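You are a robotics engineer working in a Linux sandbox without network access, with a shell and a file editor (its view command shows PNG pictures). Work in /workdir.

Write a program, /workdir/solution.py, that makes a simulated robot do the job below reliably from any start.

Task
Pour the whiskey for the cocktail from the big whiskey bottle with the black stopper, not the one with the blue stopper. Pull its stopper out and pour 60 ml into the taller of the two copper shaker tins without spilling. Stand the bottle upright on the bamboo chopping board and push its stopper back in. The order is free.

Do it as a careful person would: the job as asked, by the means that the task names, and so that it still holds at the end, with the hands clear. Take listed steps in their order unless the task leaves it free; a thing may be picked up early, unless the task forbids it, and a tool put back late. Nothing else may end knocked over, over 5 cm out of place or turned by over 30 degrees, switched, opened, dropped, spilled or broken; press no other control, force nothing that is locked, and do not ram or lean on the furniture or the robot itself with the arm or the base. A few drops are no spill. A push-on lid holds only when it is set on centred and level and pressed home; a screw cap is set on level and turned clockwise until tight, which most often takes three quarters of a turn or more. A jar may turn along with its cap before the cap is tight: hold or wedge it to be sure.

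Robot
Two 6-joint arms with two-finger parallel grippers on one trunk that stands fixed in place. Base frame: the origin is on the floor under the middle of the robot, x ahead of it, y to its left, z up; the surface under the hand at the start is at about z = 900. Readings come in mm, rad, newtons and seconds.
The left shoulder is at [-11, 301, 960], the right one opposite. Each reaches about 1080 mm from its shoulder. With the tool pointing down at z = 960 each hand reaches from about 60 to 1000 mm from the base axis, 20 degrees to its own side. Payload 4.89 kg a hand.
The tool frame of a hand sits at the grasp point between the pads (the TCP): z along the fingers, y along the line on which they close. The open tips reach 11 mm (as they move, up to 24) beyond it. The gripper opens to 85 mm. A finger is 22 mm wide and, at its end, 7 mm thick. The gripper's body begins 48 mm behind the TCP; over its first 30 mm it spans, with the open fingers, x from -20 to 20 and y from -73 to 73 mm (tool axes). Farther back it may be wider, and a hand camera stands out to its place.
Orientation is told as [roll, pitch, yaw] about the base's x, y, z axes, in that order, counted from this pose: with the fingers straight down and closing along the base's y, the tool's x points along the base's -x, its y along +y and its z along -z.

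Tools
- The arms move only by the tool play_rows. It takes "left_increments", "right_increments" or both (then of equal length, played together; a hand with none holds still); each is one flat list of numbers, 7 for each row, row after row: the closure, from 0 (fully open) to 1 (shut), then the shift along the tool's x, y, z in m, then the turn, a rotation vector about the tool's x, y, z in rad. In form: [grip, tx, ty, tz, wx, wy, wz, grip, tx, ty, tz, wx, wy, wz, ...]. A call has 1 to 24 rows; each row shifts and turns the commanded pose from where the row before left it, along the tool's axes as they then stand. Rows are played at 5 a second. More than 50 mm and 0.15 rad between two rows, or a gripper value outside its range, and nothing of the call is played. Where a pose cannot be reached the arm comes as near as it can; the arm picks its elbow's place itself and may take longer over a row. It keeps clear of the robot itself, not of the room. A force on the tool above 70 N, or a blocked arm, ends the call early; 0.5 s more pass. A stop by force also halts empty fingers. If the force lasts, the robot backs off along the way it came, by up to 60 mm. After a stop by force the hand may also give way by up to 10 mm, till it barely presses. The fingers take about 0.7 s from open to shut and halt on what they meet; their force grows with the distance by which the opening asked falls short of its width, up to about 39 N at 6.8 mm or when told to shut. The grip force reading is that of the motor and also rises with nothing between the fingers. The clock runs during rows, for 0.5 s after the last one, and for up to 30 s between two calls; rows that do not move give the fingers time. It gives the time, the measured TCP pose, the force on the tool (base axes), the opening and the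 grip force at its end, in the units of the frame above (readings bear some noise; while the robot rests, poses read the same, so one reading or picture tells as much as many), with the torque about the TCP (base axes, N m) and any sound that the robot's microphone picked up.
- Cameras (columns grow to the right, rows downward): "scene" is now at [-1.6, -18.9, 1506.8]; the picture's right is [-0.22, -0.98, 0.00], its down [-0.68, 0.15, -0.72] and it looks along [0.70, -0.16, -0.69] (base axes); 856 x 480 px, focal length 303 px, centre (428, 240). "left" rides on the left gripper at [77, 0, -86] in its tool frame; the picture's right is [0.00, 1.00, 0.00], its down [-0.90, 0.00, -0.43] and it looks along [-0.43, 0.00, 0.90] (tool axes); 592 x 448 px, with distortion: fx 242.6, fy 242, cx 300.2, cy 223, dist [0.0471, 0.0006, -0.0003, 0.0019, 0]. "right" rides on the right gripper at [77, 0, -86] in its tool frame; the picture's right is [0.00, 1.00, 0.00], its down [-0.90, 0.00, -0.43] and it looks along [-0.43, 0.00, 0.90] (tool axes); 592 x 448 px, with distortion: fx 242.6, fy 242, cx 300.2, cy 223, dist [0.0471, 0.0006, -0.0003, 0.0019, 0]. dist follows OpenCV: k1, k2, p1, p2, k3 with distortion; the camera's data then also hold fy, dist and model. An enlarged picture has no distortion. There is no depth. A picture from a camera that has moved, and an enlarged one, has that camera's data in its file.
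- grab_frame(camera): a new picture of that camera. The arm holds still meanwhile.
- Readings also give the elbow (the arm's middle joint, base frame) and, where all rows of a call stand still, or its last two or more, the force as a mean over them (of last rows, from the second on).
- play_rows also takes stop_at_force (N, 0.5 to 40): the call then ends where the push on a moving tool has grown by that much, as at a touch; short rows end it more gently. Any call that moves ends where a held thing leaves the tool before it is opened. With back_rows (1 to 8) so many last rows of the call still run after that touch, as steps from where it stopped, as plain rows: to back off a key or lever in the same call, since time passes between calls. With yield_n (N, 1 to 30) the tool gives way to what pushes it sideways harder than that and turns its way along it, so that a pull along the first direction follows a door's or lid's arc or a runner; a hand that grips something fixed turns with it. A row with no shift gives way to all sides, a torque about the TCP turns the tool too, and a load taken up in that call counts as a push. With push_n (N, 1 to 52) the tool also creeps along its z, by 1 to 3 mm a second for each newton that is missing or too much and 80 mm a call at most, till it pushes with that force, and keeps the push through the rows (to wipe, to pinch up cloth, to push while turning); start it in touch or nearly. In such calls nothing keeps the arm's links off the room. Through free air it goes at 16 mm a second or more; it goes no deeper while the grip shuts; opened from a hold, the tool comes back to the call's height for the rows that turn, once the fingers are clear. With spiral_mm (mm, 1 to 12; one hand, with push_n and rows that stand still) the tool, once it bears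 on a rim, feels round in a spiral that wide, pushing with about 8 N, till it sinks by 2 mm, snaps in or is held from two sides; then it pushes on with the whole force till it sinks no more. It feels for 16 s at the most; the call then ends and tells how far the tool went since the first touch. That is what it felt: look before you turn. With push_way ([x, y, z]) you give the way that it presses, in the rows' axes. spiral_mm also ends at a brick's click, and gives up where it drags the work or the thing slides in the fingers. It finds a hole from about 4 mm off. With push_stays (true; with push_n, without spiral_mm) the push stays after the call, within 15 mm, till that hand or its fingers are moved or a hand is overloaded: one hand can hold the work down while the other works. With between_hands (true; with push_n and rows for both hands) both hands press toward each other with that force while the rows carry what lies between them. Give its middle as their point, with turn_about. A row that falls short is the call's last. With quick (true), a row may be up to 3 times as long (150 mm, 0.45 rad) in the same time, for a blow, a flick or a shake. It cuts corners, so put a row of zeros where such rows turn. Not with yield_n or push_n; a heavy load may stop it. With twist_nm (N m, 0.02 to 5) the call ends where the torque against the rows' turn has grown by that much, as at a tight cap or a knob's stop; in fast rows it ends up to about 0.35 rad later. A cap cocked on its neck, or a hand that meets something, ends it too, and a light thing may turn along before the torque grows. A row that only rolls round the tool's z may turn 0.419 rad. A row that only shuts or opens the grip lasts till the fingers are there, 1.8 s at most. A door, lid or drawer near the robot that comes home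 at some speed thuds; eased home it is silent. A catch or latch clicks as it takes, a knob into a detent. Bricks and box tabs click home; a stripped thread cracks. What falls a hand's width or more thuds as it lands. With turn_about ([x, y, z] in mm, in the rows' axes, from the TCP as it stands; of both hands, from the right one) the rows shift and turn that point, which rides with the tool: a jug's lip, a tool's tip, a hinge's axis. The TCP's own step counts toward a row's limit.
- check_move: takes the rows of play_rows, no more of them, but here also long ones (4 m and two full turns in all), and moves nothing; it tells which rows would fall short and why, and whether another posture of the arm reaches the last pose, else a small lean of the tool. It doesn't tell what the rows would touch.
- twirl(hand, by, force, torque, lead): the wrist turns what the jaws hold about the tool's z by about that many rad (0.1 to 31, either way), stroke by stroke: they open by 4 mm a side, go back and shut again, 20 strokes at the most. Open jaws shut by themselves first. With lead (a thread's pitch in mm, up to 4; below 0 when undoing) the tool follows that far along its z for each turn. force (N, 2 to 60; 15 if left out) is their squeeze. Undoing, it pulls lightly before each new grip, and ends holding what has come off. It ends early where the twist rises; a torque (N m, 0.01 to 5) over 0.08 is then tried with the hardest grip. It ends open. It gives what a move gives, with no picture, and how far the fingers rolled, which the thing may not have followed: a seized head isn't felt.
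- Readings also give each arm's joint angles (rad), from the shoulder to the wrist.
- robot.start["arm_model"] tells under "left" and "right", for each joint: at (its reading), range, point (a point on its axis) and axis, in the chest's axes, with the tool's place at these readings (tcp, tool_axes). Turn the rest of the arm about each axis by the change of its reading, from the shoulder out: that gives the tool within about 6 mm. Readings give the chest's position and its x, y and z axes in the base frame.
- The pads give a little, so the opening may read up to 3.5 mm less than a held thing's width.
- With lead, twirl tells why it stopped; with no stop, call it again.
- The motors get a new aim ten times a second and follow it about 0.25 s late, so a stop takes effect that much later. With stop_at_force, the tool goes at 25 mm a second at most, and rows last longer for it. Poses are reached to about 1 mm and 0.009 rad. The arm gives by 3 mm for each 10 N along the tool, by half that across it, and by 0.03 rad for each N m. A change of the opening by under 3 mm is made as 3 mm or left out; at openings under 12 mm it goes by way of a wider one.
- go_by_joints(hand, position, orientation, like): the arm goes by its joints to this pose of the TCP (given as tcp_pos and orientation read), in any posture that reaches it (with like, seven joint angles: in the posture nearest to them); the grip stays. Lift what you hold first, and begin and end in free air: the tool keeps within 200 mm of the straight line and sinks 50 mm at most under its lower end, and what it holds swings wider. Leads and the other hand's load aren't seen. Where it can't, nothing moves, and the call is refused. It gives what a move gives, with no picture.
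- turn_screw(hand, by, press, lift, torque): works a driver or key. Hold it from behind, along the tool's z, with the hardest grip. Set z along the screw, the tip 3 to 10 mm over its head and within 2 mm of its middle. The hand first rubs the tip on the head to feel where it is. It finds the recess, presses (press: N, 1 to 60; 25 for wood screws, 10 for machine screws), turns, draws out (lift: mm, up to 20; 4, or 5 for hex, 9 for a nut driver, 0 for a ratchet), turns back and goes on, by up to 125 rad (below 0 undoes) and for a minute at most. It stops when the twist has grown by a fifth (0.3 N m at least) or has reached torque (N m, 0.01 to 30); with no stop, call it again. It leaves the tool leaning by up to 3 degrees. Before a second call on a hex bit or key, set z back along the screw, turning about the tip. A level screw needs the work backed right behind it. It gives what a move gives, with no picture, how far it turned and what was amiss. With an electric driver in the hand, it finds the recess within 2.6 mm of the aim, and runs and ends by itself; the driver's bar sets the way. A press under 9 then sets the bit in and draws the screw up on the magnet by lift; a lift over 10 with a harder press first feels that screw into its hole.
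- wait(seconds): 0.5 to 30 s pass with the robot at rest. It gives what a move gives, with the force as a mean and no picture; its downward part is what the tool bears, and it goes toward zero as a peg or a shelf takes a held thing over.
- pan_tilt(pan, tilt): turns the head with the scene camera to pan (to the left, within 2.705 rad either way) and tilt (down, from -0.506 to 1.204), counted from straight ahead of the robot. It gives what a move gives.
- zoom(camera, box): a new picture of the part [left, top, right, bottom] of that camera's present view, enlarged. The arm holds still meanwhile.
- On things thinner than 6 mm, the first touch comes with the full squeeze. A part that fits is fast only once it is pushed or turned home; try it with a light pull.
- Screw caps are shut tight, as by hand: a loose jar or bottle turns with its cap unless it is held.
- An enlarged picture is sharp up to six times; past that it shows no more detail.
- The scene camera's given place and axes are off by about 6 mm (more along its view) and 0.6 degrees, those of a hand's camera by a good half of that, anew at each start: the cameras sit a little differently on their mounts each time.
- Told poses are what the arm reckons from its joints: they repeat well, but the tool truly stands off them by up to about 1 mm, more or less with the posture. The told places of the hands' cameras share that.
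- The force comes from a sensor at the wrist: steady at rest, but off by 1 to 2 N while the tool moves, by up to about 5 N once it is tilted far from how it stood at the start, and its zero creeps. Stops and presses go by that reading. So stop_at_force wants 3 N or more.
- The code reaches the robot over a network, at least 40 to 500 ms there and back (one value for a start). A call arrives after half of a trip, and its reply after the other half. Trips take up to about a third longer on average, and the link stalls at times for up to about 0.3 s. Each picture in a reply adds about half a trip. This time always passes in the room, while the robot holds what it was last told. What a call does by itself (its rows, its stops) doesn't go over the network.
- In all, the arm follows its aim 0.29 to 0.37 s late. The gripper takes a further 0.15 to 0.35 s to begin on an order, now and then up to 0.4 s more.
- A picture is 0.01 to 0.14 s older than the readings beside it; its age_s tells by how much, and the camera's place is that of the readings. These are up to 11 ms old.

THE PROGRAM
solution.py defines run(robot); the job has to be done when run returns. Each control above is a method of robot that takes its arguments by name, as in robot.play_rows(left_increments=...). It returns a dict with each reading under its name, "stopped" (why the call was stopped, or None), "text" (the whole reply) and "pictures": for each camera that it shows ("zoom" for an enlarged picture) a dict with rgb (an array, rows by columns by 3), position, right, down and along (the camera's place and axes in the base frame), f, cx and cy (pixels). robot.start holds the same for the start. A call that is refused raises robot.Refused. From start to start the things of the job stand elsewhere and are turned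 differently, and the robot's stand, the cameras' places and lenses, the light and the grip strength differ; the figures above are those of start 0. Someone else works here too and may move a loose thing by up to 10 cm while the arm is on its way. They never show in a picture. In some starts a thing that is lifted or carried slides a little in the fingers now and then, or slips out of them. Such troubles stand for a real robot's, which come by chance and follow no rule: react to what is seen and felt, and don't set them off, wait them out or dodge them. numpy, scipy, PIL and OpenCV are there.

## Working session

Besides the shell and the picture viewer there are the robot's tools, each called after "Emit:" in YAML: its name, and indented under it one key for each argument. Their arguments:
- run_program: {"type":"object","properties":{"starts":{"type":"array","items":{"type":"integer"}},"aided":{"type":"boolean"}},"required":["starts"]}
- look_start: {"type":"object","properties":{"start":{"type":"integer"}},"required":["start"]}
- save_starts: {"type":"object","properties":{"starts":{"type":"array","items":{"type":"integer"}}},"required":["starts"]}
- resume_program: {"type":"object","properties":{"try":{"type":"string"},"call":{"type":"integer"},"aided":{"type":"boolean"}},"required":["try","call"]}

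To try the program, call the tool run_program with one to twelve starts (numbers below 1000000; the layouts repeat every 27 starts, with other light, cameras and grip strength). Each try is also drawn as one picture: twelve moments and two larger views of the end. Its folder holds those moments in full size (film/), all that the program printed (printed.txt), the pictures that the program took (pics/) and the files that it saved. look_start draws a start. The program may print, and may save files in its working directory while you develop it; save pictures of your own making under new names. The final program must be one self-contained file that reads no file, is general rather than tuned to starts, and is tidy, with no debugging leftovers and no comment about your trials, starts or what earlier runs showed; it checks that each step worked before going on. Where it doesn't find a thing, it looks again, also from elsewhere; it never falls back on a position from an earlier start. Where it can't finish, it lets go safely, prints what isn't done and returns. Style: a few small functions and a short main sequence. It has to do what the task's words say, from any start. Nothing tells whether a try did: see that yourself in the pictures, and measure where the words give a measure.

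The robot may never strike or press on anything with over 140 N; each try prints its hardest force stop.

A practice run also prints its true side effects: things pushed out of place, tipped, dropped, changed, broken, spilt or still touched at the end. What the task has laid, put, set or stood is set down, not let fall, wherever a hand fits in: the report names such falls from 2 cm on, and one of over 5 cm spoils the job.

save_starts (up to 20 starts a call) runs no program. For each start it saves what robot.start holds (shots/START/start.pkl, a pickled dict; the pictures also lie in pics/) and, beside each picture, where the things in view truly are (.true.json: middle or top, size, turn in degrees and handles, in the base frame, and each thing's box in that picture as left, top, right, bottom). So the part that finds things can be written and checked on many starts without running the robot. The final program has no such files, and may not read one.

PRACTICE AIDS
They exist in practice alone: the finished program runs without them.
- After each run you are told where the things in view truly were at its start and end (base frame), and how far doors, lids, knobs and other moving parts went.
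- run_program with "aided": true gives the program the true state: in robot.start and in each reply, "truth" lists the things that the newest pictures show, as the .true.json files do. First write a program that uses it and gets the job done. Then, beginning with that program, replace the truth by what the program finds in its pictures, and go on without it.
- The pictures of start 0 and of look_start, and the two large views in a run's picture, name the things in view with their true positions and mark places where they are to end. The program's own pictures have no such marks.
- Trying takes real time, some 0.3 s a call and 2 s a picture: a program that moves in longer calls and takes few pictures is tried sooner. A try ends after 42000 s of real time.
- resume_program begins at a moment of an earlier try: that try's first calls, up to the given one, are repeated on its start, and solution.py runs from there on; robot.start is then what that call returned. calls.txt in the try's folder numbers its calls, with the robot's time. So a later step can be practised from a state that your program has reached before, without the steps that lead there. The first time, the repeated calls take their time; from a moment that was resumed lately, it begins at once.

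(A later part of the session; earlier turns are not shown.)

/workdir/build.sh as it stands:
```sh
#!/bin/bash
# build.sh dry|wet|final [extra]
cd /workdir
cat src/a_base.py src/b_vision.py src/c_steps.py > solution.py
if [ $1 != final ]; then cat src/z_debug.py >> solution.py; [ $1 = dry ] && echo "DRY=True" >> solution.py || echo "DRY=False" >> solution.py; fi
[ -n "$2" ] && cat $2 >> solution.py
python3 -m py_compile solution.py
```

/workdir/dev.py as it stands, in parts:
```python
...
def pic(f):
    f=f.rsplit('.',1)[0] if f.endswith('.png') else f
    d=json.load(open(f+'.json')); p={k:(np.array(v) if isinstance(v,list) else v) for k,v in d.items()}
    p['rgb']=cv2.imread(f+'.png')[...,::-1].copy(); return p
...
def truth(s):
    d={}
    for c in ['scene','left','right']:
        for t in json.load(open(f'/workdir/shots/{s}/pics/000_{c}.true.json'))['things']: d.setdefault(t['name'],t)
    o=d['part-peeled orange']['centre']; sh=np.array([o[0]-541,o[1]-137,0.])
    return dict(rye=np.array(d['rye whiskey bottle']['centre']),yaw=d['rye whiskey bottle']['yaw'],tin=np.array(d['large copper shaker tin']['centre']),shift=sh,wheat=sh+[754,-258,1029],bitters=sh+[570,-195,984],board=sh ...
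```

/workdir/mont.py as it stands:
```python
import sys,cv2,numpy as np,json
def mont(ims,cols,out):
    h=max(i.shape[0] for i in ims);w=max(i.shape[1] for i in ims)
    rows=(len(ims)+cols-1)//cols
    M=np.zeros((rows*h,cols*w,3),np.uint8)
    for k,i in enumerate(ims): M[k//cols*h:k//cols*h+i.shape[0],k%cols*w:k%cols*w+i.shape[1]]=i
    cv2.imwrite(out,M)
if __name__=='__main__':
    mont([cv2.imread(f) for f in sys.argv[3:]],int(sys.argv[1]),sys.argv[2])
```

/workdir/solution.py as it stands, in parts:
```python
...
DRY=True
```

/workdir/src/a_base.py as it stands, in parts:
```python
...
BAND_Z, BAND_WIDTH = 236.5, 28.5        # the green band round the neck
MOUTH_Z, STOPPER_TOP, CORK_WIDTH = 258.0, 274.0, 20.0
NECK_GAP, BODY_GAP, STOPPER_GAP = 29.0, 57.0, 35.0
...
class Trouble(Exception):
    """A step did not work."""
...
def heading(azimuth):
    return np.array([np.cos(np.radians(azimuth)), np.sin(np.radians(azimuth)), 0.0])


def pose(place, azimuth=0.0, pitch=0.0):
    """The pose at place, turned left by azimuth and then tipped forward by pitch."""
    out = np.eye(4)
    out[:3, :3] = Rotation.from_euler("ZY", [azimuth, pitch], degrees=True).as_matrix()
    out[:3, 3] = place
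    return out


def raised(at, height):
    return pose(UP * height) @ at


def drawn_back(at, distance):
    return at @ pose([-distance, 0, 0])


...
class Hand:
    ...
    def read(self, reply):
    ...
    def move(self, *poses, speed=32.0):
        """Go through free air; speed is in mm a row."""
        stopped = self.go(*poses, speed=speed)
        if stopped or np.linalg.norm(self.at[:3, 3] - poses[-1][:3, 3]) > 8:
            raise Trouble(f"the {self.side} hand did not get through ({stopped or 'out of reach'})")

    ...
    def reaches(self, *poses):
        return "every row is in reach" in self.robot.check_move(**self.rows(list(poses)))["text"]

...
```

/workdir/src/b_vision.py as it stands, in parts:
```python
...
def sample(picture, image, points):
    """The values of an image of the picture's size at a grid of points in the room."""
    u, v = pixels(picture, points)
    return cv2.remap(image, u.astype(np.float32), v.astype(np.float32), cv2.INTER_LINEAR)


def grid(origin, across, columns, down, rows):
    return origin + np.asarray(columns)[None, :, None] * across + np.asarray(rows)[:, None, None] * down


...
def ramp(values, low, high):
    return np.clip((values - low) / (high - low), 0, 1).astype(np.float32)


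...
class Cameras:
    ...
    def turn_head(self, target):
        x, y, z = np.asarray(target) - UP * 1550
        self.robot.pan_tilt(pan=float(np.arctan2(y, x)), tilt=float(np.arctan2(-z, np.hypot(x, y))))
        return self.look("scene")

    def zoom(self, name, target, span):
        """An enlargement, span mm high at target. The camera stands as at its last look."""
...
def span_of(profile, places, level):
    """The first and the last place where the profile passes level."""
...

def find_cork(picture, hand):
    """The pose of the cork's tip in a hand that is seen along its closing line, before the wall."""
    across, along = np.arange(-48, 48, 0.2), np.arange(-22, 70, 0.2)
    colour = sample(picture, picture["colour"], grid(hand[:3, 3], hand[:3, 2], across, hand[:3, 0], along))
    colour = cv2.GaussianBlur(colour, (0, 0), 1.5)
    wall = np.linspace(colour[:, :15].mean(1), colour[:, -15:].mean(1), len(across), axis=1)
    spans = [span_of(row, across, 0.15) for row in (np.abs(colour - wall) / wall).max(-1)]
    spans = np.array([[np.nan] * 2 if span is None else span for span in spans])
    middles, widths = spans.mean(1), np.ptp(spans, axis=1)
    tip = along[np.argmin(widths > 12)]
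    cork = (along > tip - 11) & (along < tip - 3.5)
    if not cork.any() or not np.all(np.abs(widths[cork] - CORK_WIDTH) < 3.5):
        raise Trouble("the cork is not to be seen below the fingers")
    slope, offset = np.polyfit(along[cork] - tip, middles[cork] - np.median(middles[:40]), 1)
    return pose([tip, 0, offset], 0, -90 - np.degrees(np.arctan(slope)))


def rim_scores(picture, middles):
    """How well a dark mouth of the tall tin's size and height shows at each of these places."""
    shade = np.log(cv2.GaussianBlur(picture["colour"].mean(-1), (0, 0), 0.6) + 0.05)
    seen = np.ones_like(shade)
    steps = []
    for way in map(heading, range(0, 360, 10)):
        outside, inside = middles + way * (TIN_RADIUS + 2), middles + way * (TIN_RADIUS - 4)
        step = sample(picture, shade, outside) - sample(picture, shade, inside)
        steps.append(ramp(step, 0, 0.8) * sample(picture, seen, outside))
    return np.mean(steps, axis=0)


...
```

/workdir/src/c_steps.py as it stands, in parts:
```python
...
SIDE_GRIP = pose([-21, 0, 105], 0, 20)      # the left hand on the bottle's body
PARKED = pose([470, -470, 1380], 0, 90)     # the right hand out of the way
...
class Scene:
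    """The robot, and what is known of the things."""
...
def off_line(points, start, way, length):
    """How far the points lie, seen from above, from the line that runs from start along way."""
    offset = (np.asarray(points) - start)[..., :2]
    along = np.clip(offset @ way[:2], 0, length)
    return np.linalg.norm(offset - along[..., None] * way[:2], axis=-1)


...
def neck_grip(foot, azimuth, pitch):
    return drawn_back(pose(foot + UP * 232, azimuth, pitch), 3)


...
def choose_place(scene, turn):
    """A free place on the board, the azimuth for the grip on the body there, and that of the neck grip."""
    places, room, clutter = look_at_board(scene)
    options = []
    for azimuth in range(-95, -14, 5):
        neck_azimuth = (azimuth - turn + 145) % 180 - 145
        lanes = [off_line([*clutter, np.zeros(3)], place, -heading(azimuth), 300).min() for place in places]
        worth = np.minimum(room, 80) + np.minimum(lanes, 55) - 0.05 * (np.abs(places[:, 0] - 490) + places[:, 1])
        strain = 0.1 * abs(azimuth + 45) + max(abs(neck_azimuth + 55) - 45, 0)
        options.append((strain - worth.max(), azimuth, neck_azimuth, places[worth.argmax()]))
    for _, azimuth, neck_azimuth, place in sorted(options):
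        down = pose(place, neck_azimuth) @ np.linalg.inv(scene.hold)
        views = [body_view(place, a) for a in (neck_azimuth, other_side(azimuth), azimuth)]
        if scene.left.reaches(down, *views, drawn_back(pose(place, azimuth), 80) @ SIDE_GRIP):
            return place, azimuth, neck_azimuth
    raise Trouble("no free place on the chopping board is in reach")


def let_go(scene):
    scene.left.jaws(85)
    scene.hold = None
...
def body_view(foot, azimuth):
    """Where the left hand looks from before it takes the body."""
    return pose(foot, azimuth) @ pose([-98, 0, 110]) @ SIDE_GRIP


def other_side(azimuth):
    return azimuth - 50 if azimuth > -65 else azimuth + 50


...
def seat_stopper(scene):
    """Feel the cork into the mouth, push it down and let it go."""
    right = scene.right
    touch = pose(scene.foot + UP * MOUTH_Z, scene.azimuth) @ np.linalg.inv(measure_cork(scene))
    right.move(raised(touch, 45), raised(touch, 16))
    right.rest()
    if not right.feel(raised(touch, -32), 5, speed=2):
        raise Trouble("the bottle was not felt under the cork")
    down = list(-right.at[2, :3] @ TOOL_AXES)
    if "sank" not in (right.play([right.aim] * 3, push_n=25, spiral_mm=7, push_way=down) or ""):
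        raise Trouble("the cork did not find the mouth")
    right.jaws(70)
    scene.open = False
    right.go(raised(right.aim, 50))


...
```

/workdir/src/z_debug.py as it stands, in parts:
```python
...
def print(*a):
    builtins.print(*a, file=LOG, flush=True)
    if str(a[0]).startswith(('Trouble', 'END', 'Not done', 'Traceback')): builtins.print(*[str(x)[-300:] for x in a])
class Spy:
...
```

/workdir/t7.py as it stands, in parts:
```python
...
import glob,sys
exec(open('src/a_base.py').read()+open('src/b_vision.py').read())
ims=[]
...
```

View /tmp/m.png

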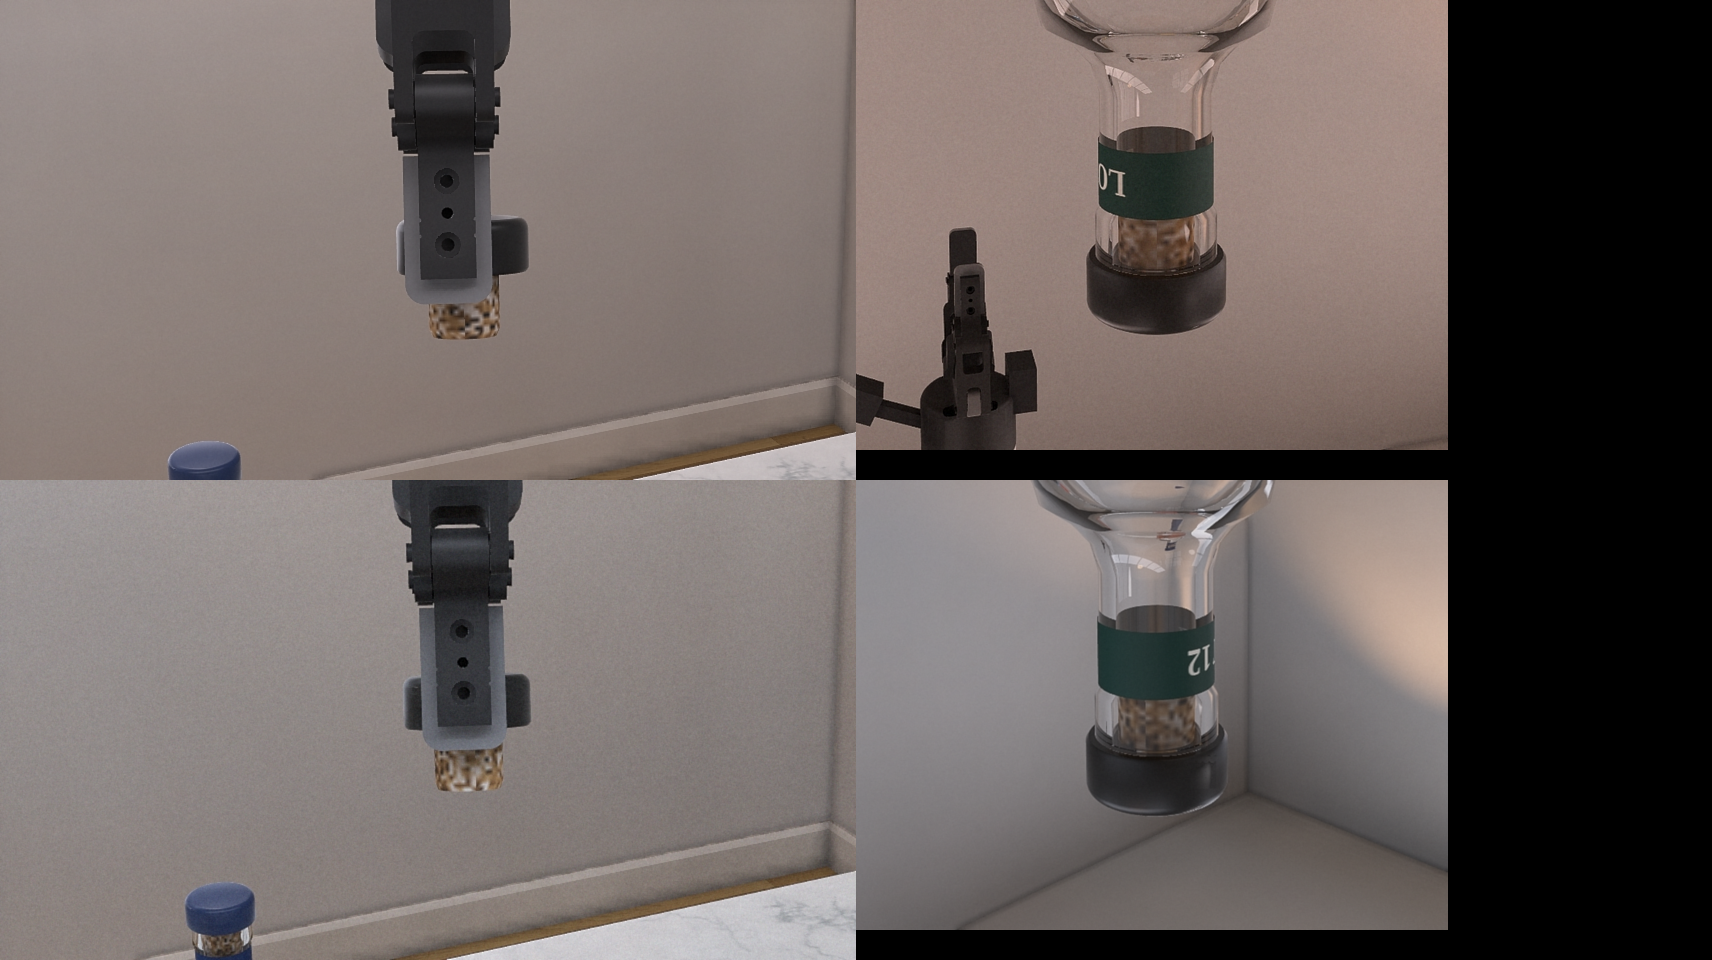

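```bash
cd /workdir && cat > /tmp/x_reach.py <<'EOF'

def run(robot):
    SPY.append(Spy(robot)); s = Scene(SPY[0]); s.right.move(PARKED)
    s.left.move(body_view(np.array([600, 60, 1100.]), -55))
    for az in (-15, -25, -35, -45, -55, -65, -75, -95):
        out = []
        for y in (40, 100, 160):
            for kind in (0, 1, 2):
                lo, hi = 380, 700
                for _ in range(5):
                    x = (lo + hi) / 2; place = np.array([x, y, 918.])
                    p = [body_view(place, az), drawn_back(pose(place, az), 80) @ SIDE_GRIP, drawn_back(neck_grip(place, az, 30), 80)][kind]
                    if s.left.reaches(p): hi = x
                    else: lo = x
                out.append(hi)
        builtins.print(az, out)
EOF
./build.sh dry /tmp/x_reach.py; cat runs/012_start10/log.txt | grep -v outline | cut -c1-300 | head -40
```

```text
survey #1-5 t=7.3 ('err', array([-6.,  6.]), [array([ 800., -200.,  900.]), array([ 610., -137.,  900.])])
plan_neck_grip #6-7 t=10.0 (-45, 30)
sight_bottle #8-10 t=14.4 (16.1, 'err', array([ 3.3, -7.2]), ([846.0, -5.0, 1029.0], 66.0, 0))
sight_bottle #11-13 t=17.3 (1.4, 'err', array([ 2.2, -6.2]), ([846.0, -5.0, 1029.0], 66.0, 0))
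   #15 t=22.7 play_rows {'stop_at_force': 6} left [846.2, -9.6, 1134.4] F [-2.7, -0.5, 0.3] gap 70.5 {}
   shut left 29.2 [-1.3  0.6  1.9]
   #22 t=33.2 in left [  50.    -0.3 -101.6] tilt 2 yaw 66.0 gap 29.2
   #26 t=40.9 in left [  52.4    0.4 -100.4] tilt 0 yaw 49.0 gap 29.2
measure_turn #20-28 t=45.3 (-70.0, 'true', -68.0)
choose_place #28-31 t=47.3 (array([488.,  60., 918.]), -80, -10.0)
   #35 t=64.3 play_rows {'stop_at_force': 5} left [485.9, 61.2, 1161.0] F [-3.8, -0.3, -6.0] gap 29.2 {'stopped': 'stopped in row 17 touch'}
sight_bottle #38-40 t=70.7 (37.4, 'err', array([ 5.4, -5.8]), ([479.0, 103.0, 1047.0], 107.0, 0))
Trouble: the bottle has been moved
survey #44-48 t=84.7 ('err', array([16.,  9.]), [array([ 800., -200.,  900.]), array([ 610., -137.,  900.])])
plan_neck_grip #49-50 t=87.5 (-45, 30)
sight_bottle #51-53 t=91.7 (28.1, 'err', array([ 4. , -8.9]), ([479.0, 103.0, 1047.0], 107.0, 0))
plan_neck_grip #53-54 t=91.7 (-45, 30)
sight_bottle #55-57 t=94.3 (0.6, 'err', array([ 4.6, -9. ]), ([479.0, 103.0, 1047.0], 107.0, 0))
sight_bottle #58-60 t=97.3 (2.1, 'err', array([ 3.1, -7.5]), ([479.0, 103.0, 1047.0], 107.0, 0))
   #62 t=102.9 play_rows {'stop_at_force': 6} left [479.8, 97.1, 1151.7] F [-1.7, -0.6, 0.7] gap 70.5 {}
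   shut left 29.2 [-1.5  0.9  1.2]
   #68 t=112.2 in left [ 48.1   0.2 -93.8] tilt 0 yaw 113.0 gap 28.5
measure_turn #66-74 t=122.9 (-24.0, 'true', -22.0)
choose_place #74-77 t=125.0 (array([488.,  60., 918.]), -45, -21.0)
   #81 t=142.3 play_rows {'stop_at_force': 5} left [486.4, 60.6, 1156.0] F [-3.1, -1.3, -7.6] gap 28.0 {'stopped': 'stopped in row 20 touch'}
sight_bottle #84-86 t=150.8 (19.7, 'err', array([-3.7, -6. ]), ([472.0, 66.0, 1047.0], 140.0, 0))
sight_bottle #87-89 t=154.8 (6.0, 'err', array([ 2.1, -7.4]), ([472.0, 66.0, 1047.0], 140.0, 0))
locate_bottle #83-89 t=154.8 ('err', array([ 0.6, -0.4]))
   #90 t=157.5 play_rows {} left [401.5, 138.4, 1053.7] F [-2.4, -0.8, 1.6] gap 85.2 {'left hand out of reach, approached as far as the arm can': "row 5 (row 5: the arm would meet the robot's body; short by 27.0 mm and 0.0 rad)"}
Trouble: the left hand did not get through (out of reach)
   #94 t=162.6 play_rows {} left [401.5, 138.4, 1053.8] F [-2.4, -0.7, 1.3] gap 85.2 {'left hand out of reach, approached as far as the arm can': "row 1 (row 1: the arm would meet the robot's body; short by 7.0 mm and 0.0 rad)"}
survey #94-98 t=169.8 ('err', array([18.,  7.]), [array([ 800., -200.,  900.]), array([ 610., -137.,  900.])])
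plan_neck_grip #99-100 t=172.4 (-45, 30)
sight_bottle #101-103 t=176.6 (28.1, 'err', array([  4.6, -10. ]), ([472.0, 66.0, 1047.0], 140.0, 0))
plan_neck_grip #103-104 t=176.6 (-45, 30)
sight_bottle #105-107 t=179.2 (0.5, 'err', array([ 4.7, -9.5]), ([472.0, 66.0, 1047.0], 140.0, 0))
sight_bottle #108-110 t=182.2 (3.0, 'err', array([ 2.4, -7.6]), ([472.0, 66.0, 1047.0], 140.0, 0))
   #112 t=187.8 play_rows {'stop_at_force': 6} left [472.3, 60.0, 1152.0] F [-2.0, -1.0, 1.0] gap 70.5 {}
   shut left 29.2 [-1.6 -0.2  2.3]
   #120 t=200.1 in left [ 49.1  -0.3 -92.1] tilt 0 yaw 166.0 gap 29.2
```

Emit:
run_program:
  starts: [10]
  aided: true

```text
start 10: the program ran to its end; ended at 103 s after 362 calls; force stops 0; side effects: none; picture: runs/013_start10/film.png
truly, at the start (base frame, mm): rye whiskey bottle middle [846.0, -5.0, 1029.0], turned 66.0 degrees; large copper shaker tin middle [459.0, -274.0, 988.0], turned -137.0 degrees; chopping board top [578.0, 142.0, 918.0], turned 88.0 degrees; bitters cap middle [620.0, -146.0, 1062.0], turned 112.0 degrees; bitters bottle middle [620.0, -146.0, 984.0], turned 112.0 degrees; torn orange end middle [532.0, -67.0, 917.0], turned 90.0 degrees; part-peeled orange middle [591.0, 187.0, 955.0], turned 90.0 degrees; half-lifted orange peel middle [618.0, 163.0, 968.0], turned 90.0 degrees
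truly, at the end (base frame, mm): rye whiskey bottle middle [846.0, -5.0, 1029.0], turned 66.0 degrees; large copper shaker tin middle [459.0, -274.0, 988.0], turned -137.0 degrees; chopping board top [578.0, 142.0, 918.0], turned 88.0 degrees; half-lifted orange peel middle [618.0, 163.0, 968.0], turned 90.0 degrees; part-peeled orange middle [591.0, 187.0, 955.0], turned 90.0 degrees; cork stopper middle [846.0, -5.0, 1158.0], turned 66.0 degrees; bitters cap middle [620.0, -146.0, 1062.0], turned 112.0 degrees; bamboo chopping board middle [578.0, 142.0, 909.0], turned 88.0 degrees; orange peel middle [651.0, 151.0, 923.0]; small copper shaker tin middle [475.0, -565.0, 964.0], turned 90.0 degrees; tall copper jigger middle [600.0, -515.0, 961.0], turned 90.0 degrees; black muddler middle [590.0, -625.0, 1004.0], turned 90.0 degrees
-15 [390.0, 390.0, 390.0, 390.0, 390.0, 390.0, 390.0, 510.0, 390.0]
-25 [390.0, 390.0, 390.0, 390.0, 480.0, 390.0, 450.0, 540.0, 390.0]
-35 [390.0, 440.0, 390.0, 400.0, 510.0, 390.0, 500.0, 550.0, 390.0]
-45 [390.0, 460.0, 390.0, 430.0, 510.0, 390.0, 510.0, 540.0, 410.0]
-55 [390.0, 460.0, 390.0, 440.0, 490.0, 390.0, 450.0, 450.0, 410.0]
-65 [390.0, 430.0, 390.0, 400.0, 390.0, 390.0, 390.0, 390.0, 390.0]
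-75 [390.0, 390.0, 390.0, 390.0, 390.0, 390.0, 390.0, 390.0, 390.0]
-95 [390.0, 390.0, 390.0, 390.0, 390.0, 390.0, 390.0, 390.0, 390.0]
```

```bash
cd /workdir && python3 - <<'EOF'
import re
p='src/b_vision.py'; s=open(p).read()
a=s.index('def find_cork'); b=s.index('def rim_scores')
s=s[:a]+'''def find_cork(picture, hand):
    """The pose of the cork's tip in a hand that is seen along its closing line, before the wall."""
    step = 0.25
    across, along = np.arange(-48, 48, step), np.arange(-28, 75, step)
    colour = sample(picture, picture["colour"], grid(hand[:3, 3], hand[:3, 2], across, hand[:3, 0], along))
    wall = np.linspace(colour[:, :15].mean(1), colour[:, -15:].mean(1), len(across), axis=1)
    solid = ramp((np.abs(colour - wall) / wall).max(-1), 0.08, 0.2)
    solid = cv2.morphologyEx(solid, cv2.MORPH_CLOSE, np.ones((7, 7)))
    finger = span_of(solid[:30].mean(0), across, 0.5)
    half = np.array([[CORK_WIDTH, 0], [CORK_WIDTH, -CORK_LENGTH], [STOPPER_GAP, -CORK_LENGTH],
                     [STOPPER_GAP, MOUTH_Z - STOPPER_TOP - CORK_LENGTH]]) * [0.5, 1]
    outline, tip, fits = np.r_[half, half[::-1] * [-1, 1]], np.array([120, 170]), []
    for lean in np.arange(-15, 15.1, 0.5):
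        corners = outline @ pose([0, 0, 0], lean)[:2, :2] / step + tip
        shape = cv2.fillPoly(np.zeros((200, 240), np.float32), [np.round(corners * 16).astype(np.int32)], 1, shift=4)
        edges = shape - cv2.GaussianBlur(shape, (0, 0), 4)
        _, fit, _, corner = cv2.minMaxLoc(cv2.matchTemplate(solid, edges, cv2.TM_CCORR))
        fits.append((fit / np.maximum(edges, 0).sum(), lean, *(tip + corner)))
    fit, lean, column, row = max(fits)
    if finger is None or fit < 0.3:
        raise Trouble("the stopper is not to be seen between the fingers")
    find_cork.fit = fit
    return pose([along[row], 0, across[column] - finger.mean()], 0, -90 - lean)


'''+s[b:]
open(p,'w').write(s)
p='src/a_base.py'; s=open(p).read()
s=s.replace("MOUTH_Z, STOPPER_TOP, CORK_WIDTH = 258.0, 274.0, 20.0","MOUTH_Z, STOPPER_TOP, CORK_WIDTH, CORK_LENGTH = 258.0, 274.0, 20.0, 18.0")
open(p,'w').write(s)
EOF
cat > t8.py <<'EOF'
from dev import *
import sys
exec(open('src/a_base.py').read()+open('src/b_vision.py').read())
ims=[]
for f in ['012_start17/pics/146','012_start17/pics/203','012_start11/pics/128','012_start4/pics/119']:
    p=pic('runs/'+f+'_zoom.png'); p['colour']=p['rgb'].astype(np.float32)/200
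    place = np.array([430.0, -200.0, 1410.0]); x,y,z=place-p['position']
    sight = pose(place, np.degrees(np.arctan2(y, x)), np.degrees(np.arctan2(-z, np.hypot(x, y))))
    hand=sight@pose([0,0,0],-90,90)
    o=find_cork(p,hand); print(f,o[:3,3],np.degrees(o[2,2]),find_cork.fit)
    across, along = np.arange(-48, 48, .125), np.arange(-28, 75, .125)
    im=sample(p,p['rgb'],grid(hand[:3,3],hand[:3,2],across,hand[:3,0],along))[...,::-1].copy()
    for k in range(0,len(across),40): im[:6,k]=255
    for k in range(0,len(along),40): im[k,:6]=255
    ims.append(im[:,192:-192])
mont(ims,4,'/tmp/m.png')
EOF
python3 t8.py
```

```text
012_start17/pics/146 [22.5   0.   -1.46] 1.999593868184046 0.3773852
012_start17/pics/203 [22.25  0.   -1.9 ] 3.49782366078485 0.37589547
012_start11/pics/128 [45.75  0.    3.06] 1.499828658573247 0.39839947
012_start4/pics/119 [39.75  0.    1.89] -1.999593868184033 0.3912069
```

View /tmp/m.png

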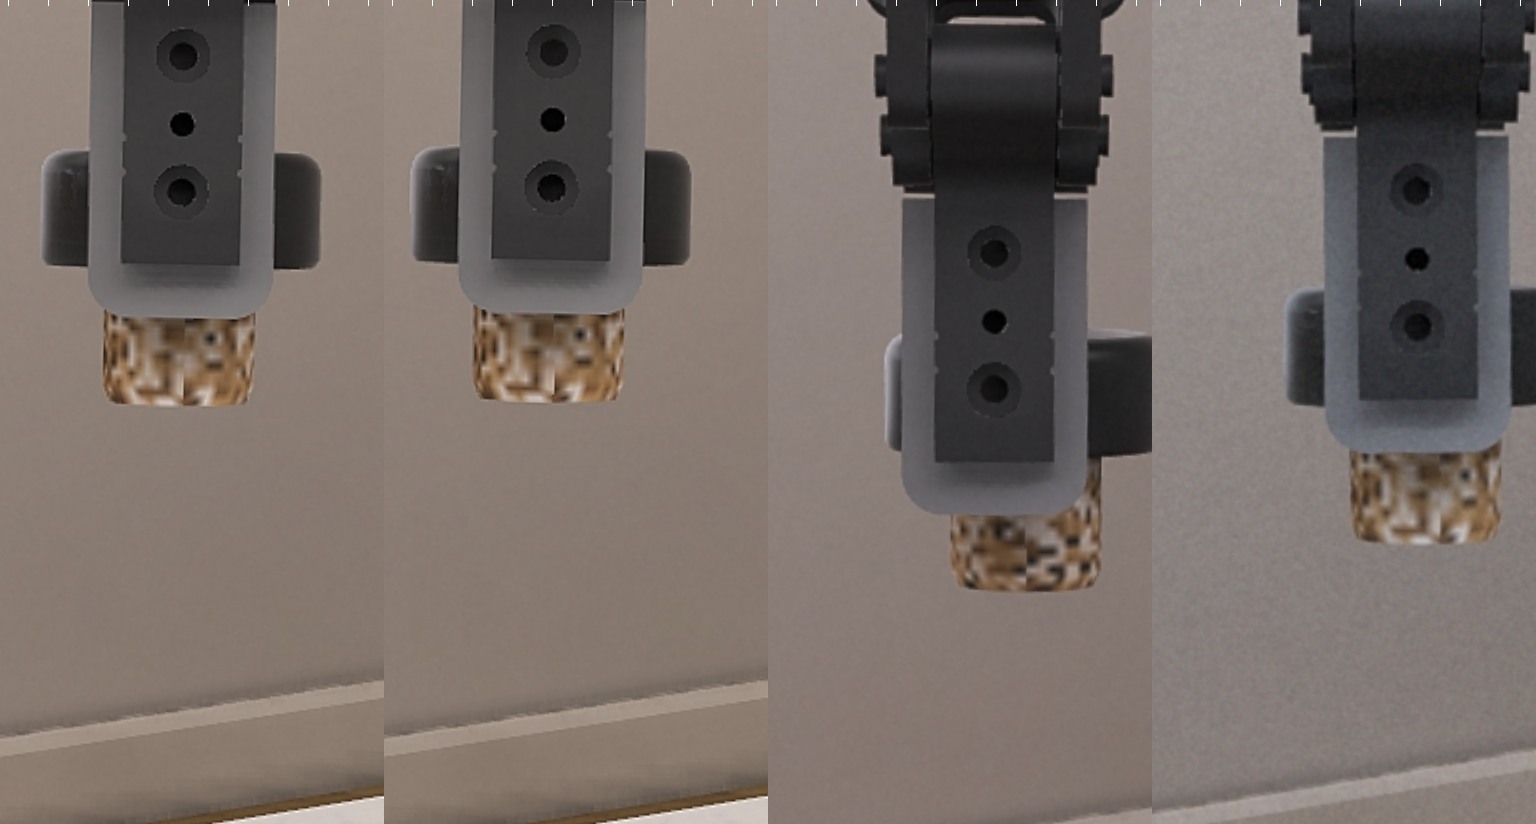

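```bash
cd /workdir && python3 - <<'EOF'
p='src/b_vision.py'; s=open(p).read()
a=s.index('def find_cork'); b=s.index('def rim_scores')
s=s[:a]+'''def find_cork(picture, hand):
    """The pose of the cork's tip in a hand that is seen along its closing line, before the wall."""
    step = 0.25
    across, along = np.arange(-48, 48, step), np.arange(-45, 75, step)
    colour = sample(picture, picture["colour"], grid(hand[:3, 3], hand[:3, 2], across, hand[:3, 0], along))
    wall = np.linspace(colour[:, :15].mean(1), colour[:, -15:].mean(1), len(across), axis=1)
    solid = ramp((np.abs(colour - wall) / wall).max(-1), 0.08, 0.25)
    solid = cv2.morphologyEx(solid, cv2.MORPH_CLOSE, np.ones((7, 7)))
    tip, fits = np.array([120, 220]), []
    for lean in np.arange(-15, 15.1, 0.5):
        corners = STOPPER_OUTLINE @ pose([0, 0, 0], lean)[:2, :2] / step + tip
        shape = cv2.fillPoly(np.zeros((250, 240), np.float32), [np.round(corners * 16).astype(np.int32)], 1, shift=4)
        edges = shape - cv2.GaussianBlur(shape, (0, 0), 4)
        _, fit, _, corner = cv2.minMaxLoc(cv2.matchTemplate(solid, edges, cv2.TM_CCORR))
        fits.append((fit / np.maximum(edges, 0).sum(), lean, *(tip + corner)))
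    fit, lean, column, row = max(fits)
    finger = span_of(solid[row - 190:row - 160].mean(0), across, 0.9)
    if finger is None or fit < 0.25:
        raise Trouble("the stopper is not to be seen between the fingers")
    return pose([CORK_REACH, 0, across[column] - finger.mean()], 0, -90 - lean)


'''+s[b:]
open(p,'w').write(s)
p='src/a_base.py'; s=open(p).read()
s=s.replace("MOUTH_Z, STOPPER_TOP, CORK_WIDTH, CORK_LENGTH = 258.0, 274.0, 20.0, 18.0","""MOUTH_Z, STOPPER_TOP = 258.0, 274.0
STOPPER_OUTLINE = np.array([[9.5, 0], [9.5, -17.5], [17.5, -17.5], [17.5, -32.5],
                            [-17.5, -32.5], [-17.5, -17.5], [-9.5, -17.5], [-9.5, 0]])
CORK_REACH = 35.0                       # of the cork's tip beyond the grasp point""")
open(p,'w').write(s)

p='src/c_steps.py'; s=open(p).read()
a=s.index('    options = []'); b=s.index('    raise Trouble("no free place on the chopping board is in reach")')
s=s[:a]+'''    options = []
    for azimuth in range(-95, -14, 5):
        neck_azimuth = (azimuth - turn + 145) % 180 - 145
        lanes = [off_line([*clutter, np.zeros(3)], place, -heading(azimuth), 300).min() for place in places]
        strain = 0.1 * abs(azimuth + 60) + max(abs(neck_azimuth + 55) - 45, 0)
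        worth = np.minimum(room, 80) + np.minimum(lanes, 55) - 0.05 * places[:, 1] - strain
        for x in (490, 530, 570):
            best = (worth - 0.05 * np.abs(places[:, 0] - x)).argmax()
            options.append((0.05 * x - worth[best], azimuth, neck_azimuth, best))
    for _, azimuth, neck_azimuth, best in sorted(options):
        place = places[best]
        down = pose(place, neck_azimuth) @ np.linalg.inv(scene.hold)
        cramped = place + [-30, 10, 0]
        views = [body_view(cramped, a) for a in (neck_azimuth, other_side(azimuth), azimuth)]
        if scene.left.reaches(down, *views, drawn_back(pose(cramped, azimuth), 80) @ SIDE_GRIP):
            return place, azimuth, neck_azimuth
'''+s[b:]
s=s.replace("right.move(raised(touch, 45), raised(touch, 16))","right.move(raised(touch, 45), raised(touch, 20))").replace("raised(touch, -32), 5, speed=2","raised(touch, -25), 5, speed=2")
open(p,'w').write(s)
p='src/z_debug.py'; s=open(p).read()
s=s.replace("""    if DRY:
""","""    if DRY:
        c = (scene.left.at @ scene.hold @ [0, 0, 125, 1])[:3]
        scene.cameras.turn_head(c); scene.cameras.zoom('scene', c, 230)
        np.save('ready%d.npy' % SPY[0].n, np.array([scene.left.at, scene.hold]))
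        t = SPY[0].truth['rye whiskey bottle']; print('ready', t['centre'], t['tilt'], t['yaw'], {k: v for k, v in t.items() if k not in ('centre', 'tilt', 'yaw')})
""")
open(p,'w').write(s)
EOF
sed -i 's/,find_cork.fit//' t8.py; python3 t8.py; ./build.sh dry
```

```text
<string>:344: RuntimeWarning: invalid value encountered in divide
Traceback (most recent call last):
  File "/workdir/t8.py", line 10, in <module>
    o=find_cork(p,hand); print(f,o[:3,3],np.degrees(o[2,2]))
  File "<string>", line 356, in find_cork
Trouble: the stopper is not to be seen between the fingers
```

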